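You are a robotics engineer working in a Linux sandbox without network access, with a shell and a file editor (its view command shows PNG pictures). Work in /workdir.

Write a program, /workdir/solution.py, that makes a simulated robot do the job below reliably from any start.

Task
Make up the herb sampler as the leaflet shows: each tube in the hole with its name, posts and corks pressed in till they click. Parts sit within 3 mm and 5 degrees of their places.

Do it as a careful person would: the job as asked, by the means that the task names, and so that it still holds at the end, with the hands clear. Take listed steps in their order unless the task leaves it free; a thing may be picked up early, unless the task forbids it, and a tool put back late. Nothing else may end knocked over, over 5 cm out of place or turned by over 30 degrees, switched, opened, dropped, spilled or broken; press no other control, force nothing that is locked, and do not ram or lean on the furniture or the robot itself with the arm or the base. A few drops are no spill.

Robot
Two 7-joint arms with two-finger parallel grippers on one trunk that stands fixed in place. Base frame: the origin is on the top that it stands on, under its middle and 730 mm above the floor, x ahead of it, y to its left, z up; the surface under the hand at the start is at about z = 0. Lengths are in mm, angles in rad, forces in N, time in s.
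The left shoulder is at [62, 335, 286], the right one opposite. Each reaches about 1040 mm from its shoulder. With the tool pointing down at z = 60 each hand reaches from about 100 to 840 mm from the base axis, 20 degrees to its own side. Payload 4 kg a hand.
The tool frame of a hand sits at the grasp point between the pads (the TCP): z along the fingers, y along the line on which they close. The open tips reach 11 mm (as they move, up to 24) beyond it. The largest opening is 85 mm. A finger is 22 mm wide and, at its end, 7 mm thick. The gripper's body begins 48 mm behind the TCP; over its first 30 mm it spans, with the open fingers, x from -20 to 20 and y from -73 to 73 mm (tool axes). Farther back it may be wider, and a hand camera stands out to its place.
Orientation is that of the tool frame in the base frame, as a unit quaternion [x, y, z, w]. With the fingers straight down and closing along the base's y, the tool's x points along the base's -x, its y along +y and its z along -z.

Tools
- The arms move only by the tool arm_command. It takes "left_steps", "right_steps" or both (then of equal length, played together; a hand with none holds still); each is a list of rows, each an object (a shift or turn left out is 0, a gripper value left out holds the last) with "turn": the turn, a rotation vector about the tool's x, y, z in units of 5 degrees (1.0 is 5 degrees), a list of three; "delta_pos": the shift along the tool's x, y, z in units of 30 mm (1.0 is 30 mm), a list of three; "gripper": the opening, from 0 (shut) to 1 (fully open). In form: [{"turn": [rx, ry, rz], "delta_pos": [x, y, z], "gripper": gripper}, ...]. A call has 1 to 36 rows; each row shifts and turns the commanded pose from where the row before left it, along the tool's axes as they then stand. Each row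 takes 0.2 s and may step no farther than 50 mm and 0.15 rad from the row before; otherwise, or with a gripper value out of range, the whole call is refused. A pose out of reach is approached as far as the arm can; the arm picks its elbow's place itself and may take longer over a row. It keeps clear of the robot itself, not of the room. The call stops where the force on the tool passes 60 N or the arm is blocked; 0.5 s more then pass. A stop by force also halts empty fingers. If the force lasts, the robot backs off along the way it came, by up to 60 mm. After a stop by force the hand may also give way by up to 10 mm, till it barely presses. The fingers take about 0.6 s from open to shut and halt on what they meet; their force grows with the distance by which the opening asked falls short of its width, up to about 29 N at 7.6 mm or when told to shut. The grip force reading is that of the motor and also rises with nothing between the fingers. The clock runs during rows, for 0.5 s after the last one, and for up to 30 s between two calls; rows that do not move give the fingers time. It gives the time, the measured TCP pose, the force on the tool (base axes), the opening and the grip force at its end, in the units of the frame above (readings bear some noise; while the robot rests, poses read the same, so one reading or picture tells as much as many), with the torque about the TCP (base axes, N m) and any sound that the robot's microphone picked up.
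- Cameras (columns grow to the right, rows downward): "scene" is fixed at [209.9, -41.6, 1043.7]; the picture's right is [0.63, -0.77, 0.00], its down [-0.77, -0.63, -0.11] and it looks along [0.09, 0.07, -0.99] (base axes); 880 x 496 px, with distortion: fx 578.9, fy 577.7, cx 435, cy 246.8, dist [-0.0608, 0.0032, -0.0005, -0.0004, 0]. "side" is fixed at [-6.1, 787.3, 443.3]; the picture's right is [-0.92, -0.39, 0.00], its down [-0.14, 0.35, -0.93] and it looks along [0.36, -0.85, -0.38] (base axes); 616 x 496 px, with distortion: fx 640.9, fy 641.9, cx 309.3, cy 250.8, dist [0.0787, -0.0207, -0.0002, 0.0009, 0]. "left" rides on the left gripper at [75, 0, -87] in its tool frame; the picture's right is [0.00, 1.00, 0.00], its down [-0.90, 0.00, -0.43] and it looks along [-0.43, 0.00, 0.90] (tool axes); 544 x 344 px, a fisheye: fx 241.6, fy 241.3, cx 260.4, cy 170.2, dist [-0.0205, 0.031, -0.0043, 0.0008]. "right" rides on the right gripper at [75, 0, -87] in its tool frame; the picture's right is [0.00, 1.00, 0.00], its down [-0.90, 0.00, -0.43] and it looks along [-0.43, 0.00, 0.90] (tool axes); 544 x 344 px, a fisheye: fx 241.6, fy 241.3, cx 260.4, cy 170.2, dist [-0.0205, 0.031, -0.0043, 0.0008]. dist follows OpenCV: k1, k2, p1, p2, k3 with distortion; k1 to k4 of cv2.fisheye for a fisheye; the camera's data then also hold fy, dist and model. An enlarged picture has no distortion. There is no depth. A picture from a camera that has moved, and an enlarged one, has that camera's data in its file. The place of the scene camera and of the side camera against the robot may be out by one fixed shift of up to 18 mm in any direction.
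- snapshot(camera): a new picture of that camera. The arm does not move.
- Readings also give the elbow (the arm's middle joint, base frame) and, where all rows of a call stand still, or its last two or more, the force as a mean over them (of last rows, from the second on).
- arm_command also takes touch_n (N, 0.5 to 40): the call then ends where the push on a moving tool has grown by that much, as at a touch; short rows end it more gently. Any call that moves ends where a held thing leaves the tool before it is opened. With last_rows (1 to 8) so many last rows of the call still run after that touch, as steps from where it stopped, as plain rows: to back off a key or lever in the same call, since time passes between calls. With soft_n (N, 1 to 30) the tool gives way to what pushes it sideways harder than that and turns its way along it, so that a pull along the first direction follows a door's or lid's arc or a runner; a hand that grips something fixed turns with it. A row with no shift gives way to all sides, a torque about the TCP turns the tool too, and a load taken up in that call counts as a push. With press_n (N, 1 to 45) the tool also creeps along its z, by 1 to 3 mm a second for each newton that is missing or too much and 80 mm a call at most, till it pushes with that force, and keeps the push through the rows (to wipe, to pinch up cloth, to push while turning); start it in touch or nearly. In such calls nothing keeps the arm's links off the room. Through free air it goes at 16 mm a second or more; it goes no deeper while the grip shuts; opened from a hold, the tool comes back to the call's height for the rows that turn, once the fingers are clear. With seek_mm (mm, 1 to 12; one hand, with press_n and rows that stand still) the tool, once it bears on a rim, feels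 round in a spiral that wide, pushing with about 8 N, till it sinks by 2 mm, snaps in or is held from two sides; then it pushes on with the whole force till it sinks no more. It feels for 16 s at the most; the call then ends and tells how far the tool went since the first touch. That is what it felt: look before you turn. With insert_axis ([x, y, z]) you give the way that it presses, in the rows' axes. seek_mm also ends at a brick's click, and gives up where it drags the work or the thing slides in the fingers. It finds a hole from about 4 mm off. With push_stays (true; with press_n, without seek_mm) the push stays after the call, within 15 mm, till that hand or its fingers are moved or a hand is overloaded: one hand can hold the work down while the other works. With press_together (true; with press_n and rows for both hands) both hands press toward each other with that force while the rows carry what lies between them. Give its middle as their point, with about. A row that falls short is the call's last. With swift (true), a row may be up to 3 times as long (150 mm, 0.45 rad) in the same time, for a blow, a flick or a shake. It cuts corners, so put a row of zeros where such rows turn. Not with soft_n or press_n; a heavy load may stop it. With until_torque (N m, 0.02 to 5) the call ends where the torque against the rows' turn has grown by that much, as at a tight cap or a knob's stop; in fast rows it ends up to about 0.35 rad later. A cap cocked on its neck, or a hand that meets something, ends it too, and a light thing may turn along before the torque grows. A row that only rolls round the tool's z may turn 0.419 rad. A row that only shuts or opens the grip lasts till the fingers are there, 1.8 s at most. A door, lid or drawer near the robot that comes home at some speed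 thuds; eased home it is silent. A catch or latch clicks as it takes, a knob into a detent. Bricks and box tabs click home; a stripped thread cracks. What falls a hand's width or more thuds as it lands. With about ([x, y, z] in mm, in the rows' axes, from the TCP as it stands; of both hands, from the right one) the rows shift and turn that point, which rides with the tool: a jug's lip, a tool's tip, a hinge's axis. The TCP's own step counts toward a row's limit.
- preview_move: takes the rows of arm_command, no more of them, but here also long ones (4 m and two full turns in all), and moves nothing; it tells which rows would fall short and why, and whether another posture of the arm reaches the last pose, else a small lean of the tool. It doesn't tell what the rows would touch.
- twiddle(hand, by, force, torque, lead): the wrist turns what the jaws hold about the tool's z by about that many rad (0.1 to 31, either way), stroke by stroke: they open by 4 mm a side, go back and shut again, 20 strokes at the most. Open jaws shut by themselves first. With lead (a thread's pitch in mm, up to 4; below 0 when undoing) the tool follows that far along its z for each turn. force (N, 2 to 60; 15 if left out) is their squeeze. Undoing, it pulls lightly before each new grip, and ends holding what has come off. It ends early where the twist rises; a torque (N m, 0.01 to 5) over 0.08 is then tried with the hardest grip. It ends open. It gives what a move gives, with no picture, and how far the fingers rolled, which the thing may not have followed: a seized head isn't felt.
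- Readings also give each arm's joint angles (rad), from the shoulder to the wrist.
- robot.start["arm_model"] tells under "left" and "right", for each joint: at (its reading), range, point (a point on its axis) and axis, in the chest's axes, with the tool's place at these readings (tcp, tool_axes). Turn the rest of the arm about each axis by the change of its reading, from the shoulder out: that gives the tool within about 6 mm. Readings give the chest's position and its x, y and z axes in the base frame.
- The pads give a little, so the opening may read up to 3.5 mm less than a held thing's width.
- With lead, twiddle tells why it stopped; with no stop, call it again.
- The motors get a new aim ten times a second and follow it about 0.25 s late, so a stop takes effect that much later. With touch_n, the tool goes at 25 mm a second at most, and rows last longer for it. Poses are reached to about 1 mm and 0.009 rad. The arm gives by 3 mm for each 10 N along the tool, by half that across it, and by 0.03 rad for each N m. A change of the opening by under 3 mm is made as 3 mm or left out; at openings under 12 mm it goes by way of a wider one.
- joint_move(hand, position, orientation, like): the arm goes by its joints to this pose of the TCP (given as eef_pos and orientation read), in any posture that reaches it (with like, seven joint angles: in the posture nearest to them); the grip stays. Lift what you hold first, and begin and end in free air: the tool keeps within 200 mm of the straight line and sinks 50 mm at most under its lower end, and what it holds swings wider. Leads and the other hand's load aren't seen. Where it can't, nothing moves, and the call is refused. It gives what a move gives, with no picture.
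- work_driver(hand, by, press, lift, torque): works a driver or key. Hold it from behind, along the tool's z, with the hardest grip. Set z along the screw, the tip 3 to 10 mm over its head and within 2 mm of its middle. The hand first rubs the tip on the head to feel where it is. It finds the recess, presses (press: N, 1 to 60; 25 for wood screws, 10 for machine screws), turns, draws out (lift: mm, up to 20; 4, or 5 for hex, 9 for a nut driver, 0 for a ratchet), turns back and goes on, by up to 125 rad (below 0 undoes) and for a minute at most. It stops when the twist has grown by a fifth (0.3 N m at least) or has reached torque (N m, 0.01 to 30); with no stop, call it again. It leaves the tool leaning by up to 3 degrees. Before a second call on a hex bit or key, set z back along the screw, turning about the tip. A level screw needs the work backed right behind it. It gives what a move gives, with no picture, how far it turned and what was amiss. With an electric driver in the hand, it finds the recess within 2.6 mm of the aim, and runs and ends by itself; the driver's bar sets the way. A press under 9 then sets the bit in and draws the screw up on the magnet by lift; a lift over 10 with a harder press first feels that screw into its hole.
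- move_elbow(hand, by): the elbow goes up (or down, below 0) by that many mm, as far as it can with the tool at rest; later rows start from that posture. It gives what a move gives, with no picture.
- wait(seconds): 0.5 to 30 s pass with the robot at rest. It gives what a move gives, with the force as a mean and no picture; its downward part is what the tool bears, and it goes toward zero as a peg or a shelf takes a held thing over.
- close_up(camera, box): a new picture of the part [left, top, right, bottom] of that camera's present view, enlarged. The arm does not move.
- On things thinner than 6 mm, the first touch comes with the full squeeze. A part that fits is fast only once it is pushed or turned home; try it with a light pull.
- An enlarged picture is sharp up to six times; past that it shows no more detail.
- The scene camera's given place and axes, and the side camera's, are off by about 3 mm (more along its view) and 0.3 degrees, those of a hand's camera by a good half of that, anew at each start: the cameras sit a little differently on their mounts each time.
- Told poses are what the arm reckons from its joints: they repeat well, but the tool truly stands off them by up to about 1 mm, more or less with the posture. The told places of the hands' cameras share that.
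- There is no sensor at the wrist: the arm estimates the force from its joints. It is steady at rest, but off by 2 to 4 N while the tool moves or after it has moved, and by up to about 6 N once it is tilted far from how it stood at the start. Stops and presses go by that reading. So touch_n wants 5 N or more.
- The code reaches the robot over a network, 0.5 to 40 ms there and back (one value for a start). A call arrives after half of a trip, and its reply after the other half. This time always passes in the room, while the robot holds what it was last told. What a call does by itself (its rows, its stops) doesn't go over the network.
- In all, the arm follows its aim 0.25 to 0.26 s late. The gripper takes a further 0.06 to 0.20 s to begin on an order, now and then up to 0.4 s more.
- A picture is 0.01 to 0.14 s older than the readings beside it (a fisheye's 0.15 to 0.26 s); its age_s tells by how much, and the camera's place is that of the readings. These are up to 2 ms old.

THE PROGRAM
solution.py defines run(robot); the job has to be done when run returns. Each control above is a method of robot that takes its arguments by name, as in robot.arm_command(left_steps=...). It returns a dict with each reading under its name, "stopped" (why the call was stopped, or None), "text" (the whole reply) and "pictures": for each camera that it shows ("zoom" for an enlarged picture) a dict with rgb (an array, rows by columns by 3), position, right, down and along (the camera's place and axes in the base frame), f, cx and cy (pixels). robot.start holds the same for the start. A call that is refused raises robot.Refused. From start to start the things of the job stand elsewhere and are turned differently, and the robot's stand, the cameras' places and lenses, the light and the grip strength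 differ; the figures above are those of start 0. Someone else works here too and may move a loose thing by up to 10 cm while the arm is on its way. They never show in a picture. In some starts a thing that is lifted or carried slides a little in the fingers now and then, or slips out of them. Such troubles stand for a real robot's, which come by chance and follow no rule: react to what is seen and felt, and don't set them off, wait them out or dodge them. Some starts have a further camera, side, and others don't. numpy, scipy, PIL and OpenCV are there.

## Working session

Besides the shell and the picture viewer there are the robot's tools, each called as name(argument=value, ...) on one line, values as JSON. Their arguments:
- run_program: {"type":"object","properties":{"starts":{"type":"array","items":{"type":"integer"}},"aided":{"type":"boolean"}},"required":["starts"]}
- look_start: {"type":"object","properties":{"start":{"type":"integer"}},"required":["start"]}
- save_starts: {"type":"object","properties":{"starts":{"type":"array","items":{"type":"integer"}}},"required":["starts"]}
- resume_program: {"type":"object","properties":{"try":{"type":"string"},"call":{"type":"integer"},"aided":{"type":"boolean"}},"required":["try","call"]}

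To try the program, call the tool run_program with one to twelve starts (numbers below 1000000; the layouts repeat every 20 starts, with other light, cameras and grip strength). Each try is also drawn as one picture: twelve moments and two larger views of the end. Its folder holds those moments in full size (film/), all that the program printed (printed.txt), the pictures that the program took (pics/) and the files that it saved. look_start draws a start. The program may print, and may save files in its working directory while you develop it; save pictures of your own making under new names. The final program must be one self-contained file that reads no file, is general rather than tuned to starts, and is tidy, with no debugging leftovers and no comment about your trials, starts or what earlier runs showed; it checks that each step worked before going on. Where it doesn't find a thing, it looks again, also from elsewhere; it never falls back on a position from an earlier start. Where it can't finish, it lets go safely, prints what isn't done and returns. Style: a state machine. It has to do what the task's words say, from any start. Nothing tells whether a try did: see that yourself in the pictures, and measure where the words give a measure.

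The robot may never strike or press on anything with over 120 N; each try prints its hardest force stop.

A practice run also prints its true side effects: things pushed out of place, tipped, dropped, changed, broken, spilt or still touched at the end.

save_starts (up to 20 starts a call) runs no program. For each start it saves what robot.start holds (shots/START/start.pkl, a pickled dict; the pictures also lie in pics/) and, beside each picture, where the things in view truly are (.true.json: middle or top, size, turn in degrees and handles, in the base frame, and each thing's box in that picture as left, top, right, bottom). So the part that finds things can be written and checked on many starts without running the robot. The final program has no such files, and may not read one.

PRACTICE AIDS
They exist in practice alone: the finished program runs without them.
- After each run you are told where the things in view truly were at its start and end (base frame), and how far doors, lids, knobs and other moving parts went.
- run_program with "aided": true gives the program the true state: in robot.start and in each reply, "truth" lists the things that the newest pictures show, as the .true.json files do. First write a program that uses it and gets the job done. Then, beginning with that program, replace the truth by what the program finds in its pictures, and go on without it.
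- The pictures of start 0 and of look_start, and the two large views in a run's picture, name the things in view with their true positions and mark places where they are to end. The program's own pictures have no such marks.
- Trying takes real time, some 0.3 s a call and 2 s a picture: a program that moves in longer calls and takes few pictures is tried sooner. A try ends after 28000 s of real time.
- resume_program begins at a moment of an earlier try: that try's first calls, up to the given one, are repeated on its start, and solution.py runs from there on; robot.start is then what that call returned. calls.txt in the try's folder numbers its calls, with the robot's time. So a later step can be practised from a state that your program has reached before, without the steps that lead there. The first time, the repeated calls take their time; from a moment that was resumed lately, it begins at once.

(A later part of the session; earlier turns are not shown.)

```bash
cd /workdir; cat src/d_survey.py src/e_plan.py
```

```text
# ---------------------------------------------------------------- finding things

WORK_AREA = np.array([[90.0, -620.0], [620.0, 560.0]])
OVERVIEW_PIXEL = 0.5


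def resting(shape, pitch, yaws=(0,)):
    """A thing at x = y = 0 as it rests on the board, in several headings."""
    return [Thing(shape, Pose((BOARD_TOP + shape.height(pitch)) * UP, leaning(yaw, pitch)),
                  top_known=shape is not POST) for yaw in yaws]


TEMPLATES = {
    BASE: [resting(BASE, 0, np.arange(-180, 0, 2.5))],
    RAIL: [resting(RAIL, 0, np.arange(-180, 0, 2.5))],
    TUBE: [resting(TUBE, 0), resting(TUBE, 90, range(0, 360, 6))],
    POST: [resting(POST, 90, np.arange(-180, 0, 7.5))],
    CORK: [resting(CORK, 0), resting(CORK, 180), resting(CORK, 90, range(0, 360, 15)),
           resting(CORK, 68, range(0, 360, 15))]}


def overview(robot, lens):
    """Close-ups of the scene camera joined into one picture that looks straight down."""
    (low, high), eye = WORK_AREA, lens.pose.p
    size = ((high - low) / OVERVIEW_PIXEL).astype(int)
    whole = View({'rgb': np.zeros((size[1], size[0], 3), np.uint8), 'position': eye, 'right': X,
                  'down': -Y, 'along': -UP, 'f': eye[2] / OVERVIEW_PIXEL,
                  'cx': (eye[0] - low[0]) / OVERVIEW_PIXEL,
                  'cy': (high[1] - eye[1]) / OVERVIEW_PIXEL})
    corners = np.array(list(itertools.product(*WORK_AREA.T, [0])))
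    grid = np.array(list(itertools.product(*np.linspace(low, high, 80).T, [0])))
    grid, tile = grid[lens.covers(grid)], lens.size / 4
    for cell in np.unique(lens.project(grid) // tile, axis=0):
        box = np.clip([cell * tile - [4, 3], (cell + 1) * tile + [4, 3]], 0, lens.size)
        part = View(robot.close_up(camera='scene', box=box.astype(int).ravel().tolist())
                    ['pictures']['zoom'])
        shared = grid[part.covers(grid)]
        gain = np.median((lens.colours(shared) + 1) / (part.colours(shared) + 1))
        warp = cv2.getPerspectiveTransform(*(view.project(corners).astype(np.float32)
                                             for view in (part, whole)))
        cv2.warpPerspective(cv2.convertScaleAbs(part.rgb, alpha=gain), warp, tuple(size),
                            whole.rgb, borderMode=cv2.BORDER_TRANSPARENT)
    return whole.picture


def tints(colours):
    """Colours without their brightness."""
    logs = np.log(colours + 4)
    return logs - logs.mean(-1, keepdims=True)


def hue(colours):
    r, g, b = tints(np.median(colours, axis=0))
    return np.degrees(np.arctan2(np.sqrt(3) * (g - b), 2 * r - g - b))


class Palette:
    """How one camera sees the wood of the base and the labels of its holes."""

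    def __init__(self, view, base):
        def patch(x, y):
            return view.colours(base.pose.world([(x + i, y + j, BASE.top)
                                                 for i in (-8, -4, 0, 4, 8) for j in (-2, 0, 2)]))
        self.wood = tints(np.median([patch(x, -LABEL_ROW) for x in TUBE_HOLES], axis=(0, 1)))
        self.labels = np.array([hue(patch(x, LABEL_ROW)) for x in TUBE_HOLES])

    def judged(self, view, thing):
        """The thing with the hue of its band, or with a lower score if it isn't of wood."""
        if thing.shape is TUBE:
            band = view.colours(thing.pose.world(TUBE.colour_spots(thing.pose.local(view.pose.p))))
            return replace(thing, hues=abs(wrap(hue(band) - self.labels)))
        if isinstance(thing.shape, Plate):
            return thing
        rim = thing.outline(view.pose.p, 3)[0]
        off = norm(tints(view.colours(0.7 * rim + 0.3 * thing.pose.p)) - self.wood)
        return replace(thing, score=thing.score - max(np.percentile(off, 75) - 0.2, 0))


def explained(view, thing, others):
    """Whether a thing would lie in one of the others or behind it."""
    sight = thing.pose.p + np.outer(np.arange(0, 300, 1.5), unit(view.pose.p - thing.pose.p))
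    *centres, radii = thing.balls().T
    return any(other.distance(sight).min() < 0 or
               (other.distance(np.transpose(centres)) < radii - 6).any()
               for other in others if norm(other.pose.p - sight).min() < other.shape.size + 60)


def candidates(view, room, templates, area, cell, count, others=()):
    """Things like the templates that may rest on the board or the table in an area."""
    found = []
    for group in templates:
        hits = (hit for hit in search(view, group, *area, cell, 0.3, 30 * count)
                if not explained(view, hit, others))
        for hit in itertools.islice(hits, count):
            ray = hit.pose.p - view.pose.p
            lower = hit.at(hit.pose.moved(-BOARD_TOP * ray / ray[2]))
            guesses = ([hit] if room.inside(hit.pose.p) > -3 else []) + (
                [lower] if room.inside(lower.pose.p) < -5 else [])
            ways = freedoms([1.3 * cell * X, 1.3 * cell * Y], [min(4, 120 / hit.shape.size) * UP])
            found += [fit([view], guess, ways, 2.5 * cell) for guess in guesses]
    return found


def best_of(things):
    return max(things, key=lambda thing: thing.score, default=None)


def same_way_up(pose, earlier):
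    """Both ends of a post look alike: keep the one that was its top."""
    return pose if pose.axis @ earlier.axis > 0 else pose @ Pose(R=leaning(0, 180))


def around(point, reach):
    return point[:2] + [[-reach], [reach]]


def find_board(lens, whole):
    """The board, with its height as the scene camera makes it out."""
    templates = [Thing(BOARD, Pose(BOARD.top * UP, leaning(yaw))) for yaw in range(50, 131, 2)]
    hits = search(lens, templates, *around(WORK_AREA.mean(0), 300), 4, 0.3, 3)
    board = best_of(fit([lens], hit, freedoms([8 * X, 8 * Y, 15 * UP], [UP]), 20) for hit in hits)
    for reach in (8, 3) if board else ():
        board = fit([whole], board, freedoms(np.diag([0.4, 0.4, 1]) * reach, [0.3 * UP]), reach)
    return board


def find_leaflet(lens, board):
    templates = [Thing(LEAFLET, Pose(132 * UP, leaning(yaw, -62) @ leaning(90)))
                 for yaw in range(-24, 25, 2)]
    hits = search(lens, templates, *(board.pose.p[:2] + [[130, -400], [400, 400]]), 5, 0.2, 6)
    return best_of(fit([lens], hit, freedoms([5 * X, 5 * Y], [UP]), 10) for hit in hits)


def balls_of(things):
    return np.vstack([NO_BALLS] + [thing.balls() for thing in things])


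def rack_seen(view, room, reach, others=(), change=Pose()):
    """The base as a picture shows it and the rail on it, if the rack stands about where it did
    before a change. Other things may hide a part of it."""
    parts = [thing.at(change @ thing.pose) for thing in room.rack()]
    ways = freedoms([0.5 * reach * X, 0.5 * reach * Y, 0.4 * UP], [0.2 * reach * UP])
    plates = [part for part in parts if part.shape in (BASE, RAIL)]
    fits = [fit([view], plate, ways, reach,
                balls_of([part for part in parts[1:] if part is not plate] + list(others)))
            for plate in plates]
    scores = np.array([seen.score for seen in fits])
    weights = (scores >= min(scores.max(), 0.5)) * (scores + 0.01)
    offsets = [(*(seen.pose.p - plate.pose.p)[:2], wrap(azimuth(seen.pose.R[:, 0]) -
                                                        azimuth(plate.pose.R[:, 0])))
               for seen, plate in zip(fits, plates)]
    x, y, turn = np.average(offsets, axis=0, weights=weights)
    return Thing(BASE, parts[0].pose.moved([x, y, 0], np.radians(turn) * UP), scores.max())


def find_rack(view, room, reach):
    """The base, wherever within reach mm the rack now stands."""
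    top = ([rail for rail in room.all(RAIL) if rail.done] + [room.base])[0].pose
    shape = BASE if top is room.base.pose else RAIL
    templates = [Thing(shape, top.moved(-top.p * [1, 1, 0], np.radians(turn) * UP))
                 for turn in np.arange(-reach / 3, reach / 3, 2.5)]
    changes = [hit.pose @ top.inverse()
               for hit in search(view, templates, *around(top.p, reach), 2.5, 0.25, 4)]
    return best_of(rack_seen(view, room, 5, change=change) for change in [Pose()] + changes)


# ---------------------------------------------------------------- planning grasps

@dataclass
class Handling:
    """How a kind of part is gripped and put in."""
    width: float        # between the pads
    depth: float        # how far the fingertips go past the point that is gripped
    points: tuple       # the points along the part that may be gripped, the best first
    most_tilt: float    # of the tool, when it puts the part into its seat
    pitches: tuple      # how it may be put down on the way: upright or lying
    sink: float         # how far it goes into its seat
    slack: float        # how far short of its seat it may stop and still be in
    push: float         # N, on the way in
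    outlook: tuple      # how far above and beside its seat it waits while the camera aims


HANDLING = {POST: Handling(18, 8, (6, 14, -4, -14), 56, (90, -90), 11, 4, 20, (75, 0)),
            RAIL: Handling(42, 4, (0, 21, -21, 42, -42), 5, (), 11, 4, 8, (40, 75)),
            TUBE: Handling(25, 12, (47,), 56, (90, -90), 71.5, 4, 8, (95, 0)),
            CORK: Handling(28, 6, (5.3,), 20, (0, 90, -90), 12.5, 6, 8, (45, 0))}
TILTS = (0, 15, -15, 30, 38, 45, 52, -45)
WIDE_GAP, NARROW_GAP = 14.0, 7.0
HOVER = 60.0
DETOUR_COST = {None: 0, 0: 7, 90: 14, -90: 14}


@dataclass
class Grasp:
    cost: float
    arm: Arm
    thing: Thing
    tool: Pose
    load: Thing
    opening: float

    def back(self, distance):
        return self.tool @ Pose(-distance * UP)


@dataclass
class Placing:
    cost: float
    target: Pose
    seat: int


def grip_on(thing, yaw, tilt, along):
    """The tool pose that grips a thing at a point along it, and the thing as it is then held."""
    shape, handling, axes = thing.shape, HANDLING[thing.shape], tool_axes(yaw, tilt)
    pitch = np.degrees(np.arctan2(thing.pose.axis @ heading(yaw), thing.pose.axis[2]))
    part = Pose(thing.pose.p, leaning(yaw, pitch if thing.top_known else pitch % 180))
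    tips = part.world(along * (X if shape is RAIL else UP)) + handling.depth * axes[:, 2]
    ground = part.p[2] - shape.height(pitch)
    tips[2] = max(tips[2], ground + 2 + 11 * abs(np.sin(np.radians(tilt))))
    tool = Pose(tips - fingertip(handling.width) * axes[:, 2], axes)
    return tool, thing.at(tool.inverse() @ part)


def tilt_cost(tilt):
    return 0.6 * (tilt / 45) ** 2 + 1.0 * (tilt < -20)


class Planner:
    """Chooses grasps, and the places where they bring a part."""

    def __init__(self, room):
        self.room = room

    def best_grasp(self, things, arms):
        """The grasp that brings one of the things into its seat, or nearer to that."""
        options = [(grasp.cost + DETOUR_COST[pitch], pitch, grasp)
                   for arm, thing in itertools.product(arms, things)
                   for grasp in self.grasps(arm, thing)
                   for pitch in self.ends(grasp.load, thing)]
        best, found = None, 0
        for cost, pitch, grasp in sorted(options, key=lambda option: option[0]):
            if found == 8 or best and cost >= best.cost:
                break
            placing = self.placing(grasp.arm, grasp.load, pitch, grasp.thing)
            if placing:
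                found += 1
                if not best or cost + placing.cost < best.cost:
                    best = replace(grasp, cost=cost + placing.cost)
        return best

    def best_placing(self, arm):
        """Where to bring the part that an arm holds."""
        for pitch in self.ends(arm.load):
            placing = self.placing(arm, arm.load, pitch)
            if placing:
                return placing
        return None

    def grasps(self, arm, thing):
        """For each way of holding a thing, the handiest grasp that is clear."""
        handling = HANDLING[thing.shape]
        lengthwise = thing.pose.R[:, 0] if thing.shape is RAIL else thing.pose.axis
        sides = ([range(0, 360, 15)] if abs(lengthwise[2]) > 0.97 else
                 [[azimuth(lengthwise)], [azimuth(lengthwise) + 180]])
        ways = itertools.product(sides, (0,) if thing.shape is RAIL else TILTS,
                                 enumerate(handling.points))
        for yaws, tilt, (rank, along) in ways:
            tools, loads = zip(*(grip_on(thing, yaw, tilt, along) for yaw in yaws))
            guess = 0 if thing.top_known else 3 * (heading(yaws[0]) @ thing.pose.axis < 0)
            for gap, extra in ((WIDE_GAP, 0), (NARROW_GAP, 2)):
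                costs = arm.costs(tools, handling.width + gap, [thing], HOVER)
                costs += extra + guess + 0.3 * rank + tilt_cost(tilt) + 0.15 * arm.effort(tools)
                k = np.argmin(costs)
                if np.isfinite(costs[k]):
                    yield Grasp(costs[k], arm, thing, tools[k], loads[k], handling.width + gap)
                    break

    def ends(self, load, thing=None):
        """How a held part can be put down: in a seat (None), or elsewhere at some pitch."""
        handling = HANDLING[load.shape]

        def tilt(pitch):
            return abs(tool_angles(leaning(0, pitch) @ load.pose.R.T)[1])
        seats = [None] if self.seats(load, thing) and tilt(0) < handling.most_tilt else []
        return seats + [pitch for pitch in handling.pitches if tilt(pitch) < 58]

    def seats(self, load, thing):
        return [number for number in self.room.free_seats(load.shape, thing)
                if load.shape is not TUBE or number == load.herb]

    def placing(self, arm, load, pitch, thing=None):
        """The handiest way to put a load into a seat, or down elsewhere at a pitch."""
        room, shape = self.room, load.shape
        skip = [thing]
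        if pitch is None:
            targets = [(room.seat(shape, number) @ Pose(R=leaning(yaw)), number)
                       for number in self.seats(load, thing)
                       for yaw in range(0, 360, 180 if shape is RAIL else 15)]
        else:
            targets = [(Pose(spot + shape.height(pitch) * UP, leaning(yaw, pitch)), None)
                       for spot in self.free_spots(shape, thing) for yaw in range(0, 360, 30)]
        if not targets:
            return None
        tools = [target @ load.pose.inverse() for target, _ in targets]
        costs = (arm.costs(tools, HANDLING[shape].width + WIDE_GAP, skip, lowest=-3) +
                 tilt_cost(tool_angles(tools[0].R)[1]) + 0.1 * arm.effort(tools))
        if pitch:
            again = [grip_on(replace(load, pose=target, top_known=True), azimuth(target.axis), 45,
                             HANDLING[shape].points[0])[0] for target, _ in targets]
            costs += np.min([other.costs(again, HANDLING[shape].width + WIDE_GAP, skip, HOVER)
                             for other in room.arms], axis=0).clip(0, 6)
        k = np.argmin(costs)
        return Placing(costs[k], *targets[k]) if np.isfinite(costs[k]) else None

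    def free_spots(self, shape, thing):
        """A few places with room around them, those on the board first."""
        room = self.room
        spots = room.board.pose.world(list(itertools.product(
            range(-460, 181, 20), range(-160, 121, 20), [0])))
        inside = np.array([room.inside(spot) for spot in spots])
        spots[:, 2] = BOARD_TOP * (inside > 0)
        balls = np.c_[spots + 10 * UP, np.full(len(spots), shape.size)][:, None]
        gaps = np.minimum(room.clearance(balls, [thing]), abs(inside) - shape.size + 25)
        chosen = []
        for k in np.argsort(-gaps - 12 * (inside > 0) + norm(spots - room.base.pose.p) / 50):
            if gaps[k] > 18 and all(norm(spots[k] - spot) > 50 for spot in chosen):
                chosen.append(spots[k])
        return chosen[:8]
```

```bash
cd /workdir; cat src/f_job.py
```

```text
# ---------------------------------------------------------------- the job

FOUND, CONFIRMED = 0.46, 0.5        # least scores from afar and from close by
MOST_TROUBLES, MOST_ROUNDS = 30, 150
POKES = [0 * X] + [radius * heading(yaw) for radius, step in ((1.2, 90), (2.4, 45))
                   for yaw in range(0, 360, step)]


class Job:
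    """The state machine. Each state is a method that returns the next state.

    set_up -> survey -> calibrate -> choose -> approach -> grasp -> carry -> insert -> press
    and back to choose, till nothing is left: -> finish. A part that needs another grasp goes
    carry -> set_down -> choose, one that is missing choose -> search, and any trouble
    recover -> survey.
    """

    def __init__(self, robot):
        self.robot, self.room = robot, Room()
        self.room.arms = [Arm(robot, name, self.room) for name in ('left', 'right')]
        self.planner = Planner(self.room)
        self.arm = self.room.arms[0]
        self.scene_fix, self.palettes = Pose(), {}
        self.plan = self.placing = self.part = None
        self.doubts = []        # things that were not there on a closer look
        self.hint = None        # where a missing part is likely to be
        self.searched = self.inspected = self.grasped = False
        self.troubles = self.rounds = self.looks = 0

    def run(self):
        state = self.set_up
        while state and self.troubles < MOST_TROUBLES + 3:
            try:
                state = state()
            except (Trouble, self.robot.Refused) as trouble:
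                print(f'{state.__name__}: {trouble}')
                if isinstance(trouble, Dropped):
                    self.hint = trouble.thing.pose.p
                self.troubles += 1
                state = self.recover if self.troubles < MOST_TROUBLES else self.finish
        for shape, seats in SEATS.items():
            left = len(seats) - sum(thing.done for thing in self.room.all(shape))
            if left:
                print(f'Not done: {left} of {len(seats)} {shape.name}s not in place.')

    # -- helpers

    def use(self, arm):
        """Go on with an arm while the other one stands aside."""
        if arm is not self.arm:
            self.arm.park()
        self.arm = arm
        return arm

    def park_both(self):
        for arm in sorted(self.room.arms, key=lambda arm: arm is not self.arm):
            arm.park()

    def scene_pictures(self):
        self.park_both()
        picture = self.robot.snapshot(camera='scene')['pictures']['scene']
        return picture, overview(self.robot, View(picture))

    def missing(self, shape):
        held = sum(arm.load is not None and arm.load.shape is shape for arm in self.room.arms)
        return len(SEATS[shape]) - len(self.room.all(shape)) - held

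    def due(self):
        """The parts whose turn it is."""
        for shape in SEATS:
            things = [thing for thing in self.room.all(shape)
                      if not thing.done and self.room.free_seats(shape, thing)]
            if things or shape in (POST, RAIL) and self.missing(shape):
                return things
        return []

    def take_stock(self, view, camera, area, lying_tubes):
        """Add the missing parts that a picture shows in an area."""
        room, found = self.room, []
        for shape in (RAIL, TUBE, POST, CORK):
            if self.missing(shape):
                others = [thing for thing in room.things if (shape, thing.shape) != (TUBE, CUP)]
                templates = TEMPLATES[shape][:None if lying_tubes or shape is not TUBE else 1]
                for thing in candidates(view, room, templates, area, max(1.2, shape.size / 55),
                                        self.missing(shape) + 5, others):
                    thing = self.palettes[camera].judged(view, thing)
                    thing.score -= 0.25 * sum(doubt.shape is shape and
                                              norm(doubt.pose.p - thing.pose.p) < 12
                                              for doubt in self.doubts)
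                    found.append(thing)
            if shape is not POST:
                for thing in sorted(found, key=lambda thing: -thing.score):
                    others = [other for other in room.things
                              if (thing.shape, other.shape) != (TUBE, CUP)]
                    if (thing.score > FOUND + 0.2 * (shape is RAIL) and self.missing(thing.shape)
                            and not explained(view, thing, others)):
                        room.things.append(thing)
                found = []

    def name_tubes(self):
        """Pair the tubes that aren't in place with the labels of their colours."""
        placed = {tube.seat for tube in self.room.all(TUBE) if tube.done}
        herbs = [number for number in range(len(TUBE_HOLES)) if number not in placed]
        tubes = [tube for tube in self.room.all(TUBE) + [self.arm.load]
                 if tube and tube.shape is TUBE and not tube.done]
        if tubes:
            for i, j in zip(*linear_sum_assignment([tube.hues[herbs] ** 2 for tube in tubes])):
                tubes[i].herb = herbs[j]

    def recognise(self, view, thing):
        """The part that a close look shows at or near where a thing was thought to be."""
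        shape = thing.shape
        turn = min(4, 150 / shape.size)
        ways = freedoms([2.5 * X, 2.5 * Y, 0.4 * UP], [turn * UP])
        guesses = [fit([view], thing, ways, 6)]
        if thing.seat is None and (shape is CORK or guesses[0].score < 0.6):
            others = [other for other in self.room.things
                      if other is not thing and other.shape is not CUP]
            guesses += candidates(view, self.room, TEMPLATES[shape], around(thing.pose.p, 22),
                                  max(0.8, shape.size / 80), 2, others)
        ways = freedoms([X, Y, 0.4 * UP], [0.5 * turn * UP])
        return best_of(self.palettes[self.arm.name].judged(view, fit([view], guess, ways, 2))
                       for guess in guesses)

    def held(self):
        return self.arm.load.at(self.arm.pose @ self.arm.load.pose)

    def measure_load(self):
        """See how the part sits in the fingers."""
        arm = self.arm
        view = arm.look([self.held()], 14)
        held, (x, y, z) = self.held(), arm.pose.R.T
        turn = min(3, 120 / held.shape.size)
        stayed, slid = (fit([view], held, freedoms([size * x, 0.4 * y, size * z],
                                                   [size * turn * y, 0.3 * x, 0.3 * z]), 3 * size)
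                        for size in (1, 4))
        seen = slid if slid.score > stayed.score + 0.04 else stayed
        if seen.score > 0.35:
            arm.load = seen.at(arm.pose.inverse() @ seen.pose)

    def aim(self):
        """Where the held part has to go, as the camera of its hand sees the rack."""
        room, held, number = self.room, self.held(), self.placing.seat
        base = rack_seen(self.arm.look(room.rack(), 8), room, 5, [held])
        if base.score < CONFIRMED:
            raise Trouble('the rack is not where it was')
        turn = base.pose.R @ room.base.pose.R.T
        room.move_rack(base.pose)
        place = room.seat(held.shape, number).p
        if held.shape is CORK:
            place = self.tube_mouth(number) + (CORK.top - HANDLING[CORK].sink + 0.5) * UP
        return Pose(place, turn @ self.placing.target.R)

    def tube_mouth(self, number):
        """A tube has some play in the rack: see where its mouth is."""
        tube = next(tube for tube in self.room.all(TUBE) if tube.seat == number)
        hiding = balls_of([self.held()] + [part for part in self.room.rack()[1:] if part is not tube])
        view = self.arm.look([Thing(CORK, tube.pose.moved(z * UP)) for z in (28, 48)], 8)
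        swings = [np.r_[v, np.cross(UP, v) / TUBE.top] for v in (X, Y)]
        seen = fit([view], tube, np.vstack([freedoms([0.5 * X, 0.5 * Y, 0.4 * UP]), swings]), 4, hiding)
        if seen.score < 0.3:
            raise Trouble('the tube for the cork is not in sight')
        return seen.pose.world(TUBE.top * UP)

    def check_seat(self, shape, number):
        """Bring what is believed of a seat into line with a close look at it."""
        room, arm = self.room, self.arm
        part = next((thing for thing in room.all(shape) if thing.seat == number), None)
        if not part and not (self.missing(shape) and number in room.free_seats(shape)):
            return
        guess = Thing(shape, room.seat(shape, number), seat=number)
        view = arm.look([guess])
        hiding = balls_of(thing for thing in room.rack() if thing is not part and
                          (thing.shape is not TUBE or thing.seat != number or shape is RAIL))
        turn = min(1.5, 50 / shape.size)
        seen = fit([view], guess, freedoms([1.2 * X, 1.2 * Y, 2 * UP], [turn * X, turn * Y]), 5, hiding)
        seen = self.palettes[arm.name].judged(view, seen)
        offset, tilt = seen.pose.p - guess.pose.p, seen.pose.apart(guess.pose)[1]
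        if not part and seen.score > CONFIRMED:
            room.things.append(replace(seen, pose=guess.pose, done=shape is RAIL or (
                shape is TUBE and np.argmin(seen.hues) == number)))

    def let_go(self, pose, seat=None):
        """Open the hand, note where the part now is, and rise clear of it."""
        arm = self.arm
        self.part, arm.load = replace(arm.load, pose=pose, seat=seat), None
        self.room.things.append(self.part)
        arm.grip(HANDLING[self.part.shape].width + WIDE_GAP)
        arm.rise(50)

    # -- states

    def set_up(self):
        """Find the board with its cups and rings, the leaflet and the base."""
        room, pictures = self.room, self.scene_pictures()
        board = find_board(*map(View, pictures))
        if not board or board.score < FOUND:
            raise Trouble('the board is not in sight')
        self.scene_fix = Pose((BOARD.top - board.pose.p[2]) * UP)
        lens, whole = (View(picture, self.scene_fix) for picture in pictures)
        room.board = board = board.at(self.scene_fix @ board.pose)
        base = best_of(candidates(whole, room, TEMPLATES[BASE], WORK_AREA, 2.5, 3))
        leaflet = find_leaflet(lens, board)
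        if not base or base.score < CONFIRMED:
            raise Trouble('the base is not in sight')
        room.base = max((base, base.at(base.pose @ Pose(R=leaning(180)))),
                        key=lambda turned: np.ptp(Palette(whole, turned).labels))
        room.things = [room.base] + [leaflet] * bool(leaflet) + [
            Thing(shape, board.pose @ Pose([*place, BOARD.top + shape.top]))
            for shape, places in ((CUP, CUP_PLACES), (RING, RING_PLACES)) for place in places]
        self.palettes['scene'] = Palette(whole, room.base)
        self.take_stock(whole, 'scene', WORK_AREA, False)
        return self.calibrate

    def survey(self):
        """Find the rack and the loose parts anew."""
        room = self.room
        whole = View(self.scene_pictures()[1], self.scene_fix)
        base = find_rack(whole, room, 130)
        if base.score > FOUND:
            room.move_rack(base.pose)
        before = [thing for thing in room.things if thing.shape in SEATS and thing.seat is None]
        room.things = [thing for thing in room.things if thing not in before]
        self.take_stock(whole, 'scene', WORK_AREA, True)
        for new, old in itertools.product(room.all(POST), before):
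            if old.shape is POST and new.seat is None and norm(new.pose.p - old.pose.p) < 20:
                new.pose, new.top_known = same_way_up(new.pose, old.pose), old.top_known
        self.searched = self.inspected = False
        return self.calibrate

    def calibrate(self):
        """Learn from views of the base how each hand's camera sits, and from the board how far
        the scene camera is out."""
        room = self.room
        for arm in [arm for arm in room.arms if arm.name not in self.palettes]:
            self.use(arm)
            arm.mount_error, tools, sightings = Pose(), [], []
            for yaw in (0, np.copysign(90, arm.rest[1]), 180):
                arm.travel(Pose(room.base.pose.p + [30, 0, 160], tool_axes(yaw)), FULL_OPENING)
                view = arm.look([room.base], 30)
                base = find_rack(view, room, 36)
                base = fit([view], base, freedoms(4 * np.eye(3), 0.3 * np.eye(3)), 8)
                if base.score < 0.6:
                    raise Trouble('the base is not where it was')
                tools.append(arm.pose)
                sightings.append(base.pose)
            arm.mount_error = mount_error(tools, sightings)
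            bases = [tool @ arm.mount_error @ tool.inverse() @ seen
                     for tool, seen in zip(tools, sightings)]
            if max(norm(base.p - bases[-1].p) for base in bases) > 2.5:
                raise Trouble('the base moved while it was measured')
            view, board = arm.look(), room.board
            for reach in (24, 5):
                board = fit([view], board, freedoms([reach / 2 * X, reach / 2 * Y], [0.3 * UP]), reach)
            shift = Pose(board.pose.p - room.board.pose.p)
            self.scene_fix, room.board = shift @ self.scene_fix, board
            for thing in room.things:
                thing.pose = shift @ thing.pose
            room.move_rack(Pose([*bases[-1].p[:2], room.base.pose.p[2]],
                                leaning(azimuth(bases[-1].R[:, 0]))))
            self.palettes[arm.name] = Palette(arm.look([room.base]), room.base)
        return self.choose

    def choose(self):
        """Pick the next part, the hand and the grasp."""
        room = self.room
        self.name_tubes()
        self.rounds += 1
        if self.rounds > MOST_ROUNDS:
            return self.finish
        if self.arm.load:
            return self.carry
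        if not self.searched and any(map(self.missing, SEATS)):
            return self.search if self.inspected else self.inspect
        due = self.due()
        if not due:
            return self.finish if self.inspected else self.inspect
        for self.part in due:
            if self.part.shape in (POST, CORK) and self.part.seat is not None and (
                    self.part.pose.axis[2] > 0):
                return self.press
        in_the_way = [cork for cork in room.all(CORK) if cork.seat is None and cork not in due
                      and any(thing.distance(cork.pose.p) < 70 for thing in due)]
        self.plan = (self.planner.best_grasp(due, room.arms) or
                     self.planner.best_grasp(in_the_way, room.arms))
        if not self.plan:
            raise Trouble(f'there is no way to grasp a {due[0].shape.name}')
        self.looks = 0
        return self.approach

    def inspect(self):
        """See from the side whether the parts in the rack sit right, and whether a missing one
        has come to lie in its seat."""
        room, arm = self.room, self.arm
        if self.grasped:
            tools = [Pose(room.base.pose.world(80 * UP), room.base.pose.R @ tool_axes(yaw, -15)) @
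                     Pose([25, 0, -135]) for yaw in (90, -90)]
            arm.travel(tools[np.argmin(arm.costs(tools, FULL_OPENING))], FULL_OPENING)
            base = rack_seen(arm.look(room.rack()), room, 5)
            if base.score < CONFIRMED:
                raise Trouble('the rack is not where it was')
            room.move_rack(base.pose)
            for shape, seats in SEATS.items():
                for number in range(len(seats)):
                    self.check_seat(shape, number)
        self.inspected = True
        return self.choose

    def search(self):
        """Look for missing parts with the hands' cameras, the likeliest places first."""
        room = self.room
        if self.hint is None:
            self.hint = room.board.pose.world([260 if self.missing(TUBE) else -260, 0, 0])
        middles = room.board.pose.world(list(itertools.product((-400, -140, 120, 380), (70, -130), [0])))
        for middle in sorted([self.hint, *middles], key=lambda p: norm((p - self.hint)[:2])):
            arm = self.use(min(room.arms, key=lambda arm: norm(arm.rest - middle)))
            tool = arm.pick_yaw(np.r_[middle[:2], 300])
            arm.travel(tool @ Pose(-25 * X), FULL_OPENING)
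            frame = Thing(Plate('area', (260, 260, 40)), Pose([*middle[:2], 20]))
            self.take_stock(arm.look([frame]), arm.name, around(middle, 135), True)
            if not any(map(self.missing, SEATS)):
                break
        self.hint, self.searched = None, True
        return self.choose

    def approach(self):
        """Hover over the part, measure it, and plan the grasp again."""
        arm, thing = self.use(self.plan.arm), self.plan.thing
        arm.travel(self.plan.back(HOVER), self.plan.opening)
        view = arm.look([thing], 28)
        seen = self.recognise(view, thing)
        if seen.score < CONFIRMED:
            self.doubts.append(thing)
            self.hint, thing.seat = thing.pose.p, None
            raise Trouble(f'the {thing.shape.name} is not where it was')
        thing.pose = same_way_up(seen.pose, thing.pose) if thing.shape is POST else seen.pose
        thing.hues = seen.hues
        self.name_tubes()
        self.plan = self.planner.best_grasp([thing], self.room.arms)
        if not self.plan:
            return self.choose
        self.looks += 1
        gap, angle = self.plan.arm.pose.apart(self.plan.back(HOVER))
        return self.grasp if self.looks > 2 or gap < 40 and angle < 35 else self.approach

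    def grasp(self):
        """Go in along the fingers, shut them and lift the part."""
        plan = self.plan
        arm, handling = self.use(plan.arm), HANDLING[plan.thing.shape]
        self.grasped, self.inspected, self.room.clicked = True, False, False
        arm.travel(plan.back(HOVER), plan.opening)
        arm.move(plan.back(32))
        if arm.feel(plan.tool, 10, 4) and norm(arm.pose.p - plan.tool.p) > 2.5:
            arm.move(plan.back(HOVER))
            raise Trouble(f'the fingers met something on the way to the {plan.thing.shape.name}')
        tool = arm.pose
        arm.grip(0)
        if not -4.5 < arm.opening - handling.width < 3:
            arm.grip(plan.opening)
            arm.move(plan.back(HOVER))
            raise Trouble(f'the fingers did not get hold of the {plan.thing.shape.name}')
        place = tool.local(plan.thing.pose.p) * [1, 0, 1]
        arm.load = replace(plan.load, pose=Pose(place, plan.load.pose.R), seat=None)
        arm.load_width = arm.opening
        self.room.things.remove(plan.thing)
        arm.rise(45)
        return self.carry

    def carry(self):
        """Bring the part to above where it goes, and see how it sits in the fingers."""
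        arm = self.arm
        self.placing = self.planner.best_placing(arm)
        if not self.placing:
            raise Trouble(f'there is no place for the {arm.load.shape.name}')
        tool = self.placing.target @ arm.load.pose.inverse()
        above, beside = (40, 0) if self.placing.seat is None else HANDLING[arm.load.shape].outlook
        arm.travel(tool.moved(above * UP + np.copysign(beside, tool.R[0, 1]) * tool.R[:, 1]))
        self.measure_load()
        return self.set_down if self.placing.seat is None else self.insert

    def set_down(self):
        """Put the part on a free spot, to take it anew."""
        arm = self.arm
        tool = self.placing.target @ arm.load.pose.inverse()
        arm.move(tool.moved(12 * UP))
        arm.feel(tool.moved(-0.5 * UP), 7, 1.5)
        self.let_go(self.placing.target)
        return self.choose

    def insert(self):
        """Lower the part into its seat; where it lands on the rim, try a little to the side."""
        arm, shape, number = self.arm, self.arm.load.shape, self.placing.seat
        handling = HANDLING[shape]
        home = self.aim() @ arm.load.pose.inverse()
        arm.move(home.moved((handling.sink + 18) * UP))
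        for offset in POKES:
            aimed = home.moved(offset)
            for height in (9, 3):
                arm.move(aimed.moved((handling.sink + height) * UP))
            if arm.push(aimed, handling.push) < handling.slack:
                self.let_go(self.room.seat(shape, number), number)
                self.part.done = shape in (RAIL, TUBE) or self.room.clicked
                return self.choose
            arm.move(aimed.moved((handling.sink + 9) * UP))
        raise Trouble(f'the {shape.name} does not go in')

    def press(self):
        """Press a post or a cork with the shut fingers till it clicks. A post that won't click
        stands upside down."""
        arm, part = self.arm, self.part
        place = part.pose.p + (part.shape.top + fingertip(0)) * UP
        tool = arm.pick_yaw(place + 20 * UP).moved(-20 * UP)
        arm.travel(tool.moved(25 * UP), 0)
        for force in (26, 36):
            arm.move(tool.moved(8 * UP))
            there = arm.push(tool, force) > -5
            if self.room.clicked or not there:
                break
        arm.rise(40)
        if there and self.room.clicked:
            part.done = True
        elif there and part.shape is POST:
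            part.pose, part.top_known = part.pose @ Pose(R=leaning(0, 180)), True
        else:
            self.room.things.remove(part)
            raise Trouble(f'the {part.shape.name} did not click')
        return self.choose

    def recover(self):
        """Get clear of everything and look again."""
        arm = self.arm
        if arm.pose.p[2] < 200:
            arm.rise(60)
        return self.survey if self.room.base else self.set_up

    def finish(self):
        """Put back what a hand still holds, and take the hands away."""
        arm = self.arm
        if arm.load:
            arm.travel(self.plan.tool.moved(45 * UP))
            arm.feel(self.plan.tool, 8, 2)
            self.let_go(self.held().pose)
        self.park_both()
        return None


def run(robot):
    Job(robot).run()
```

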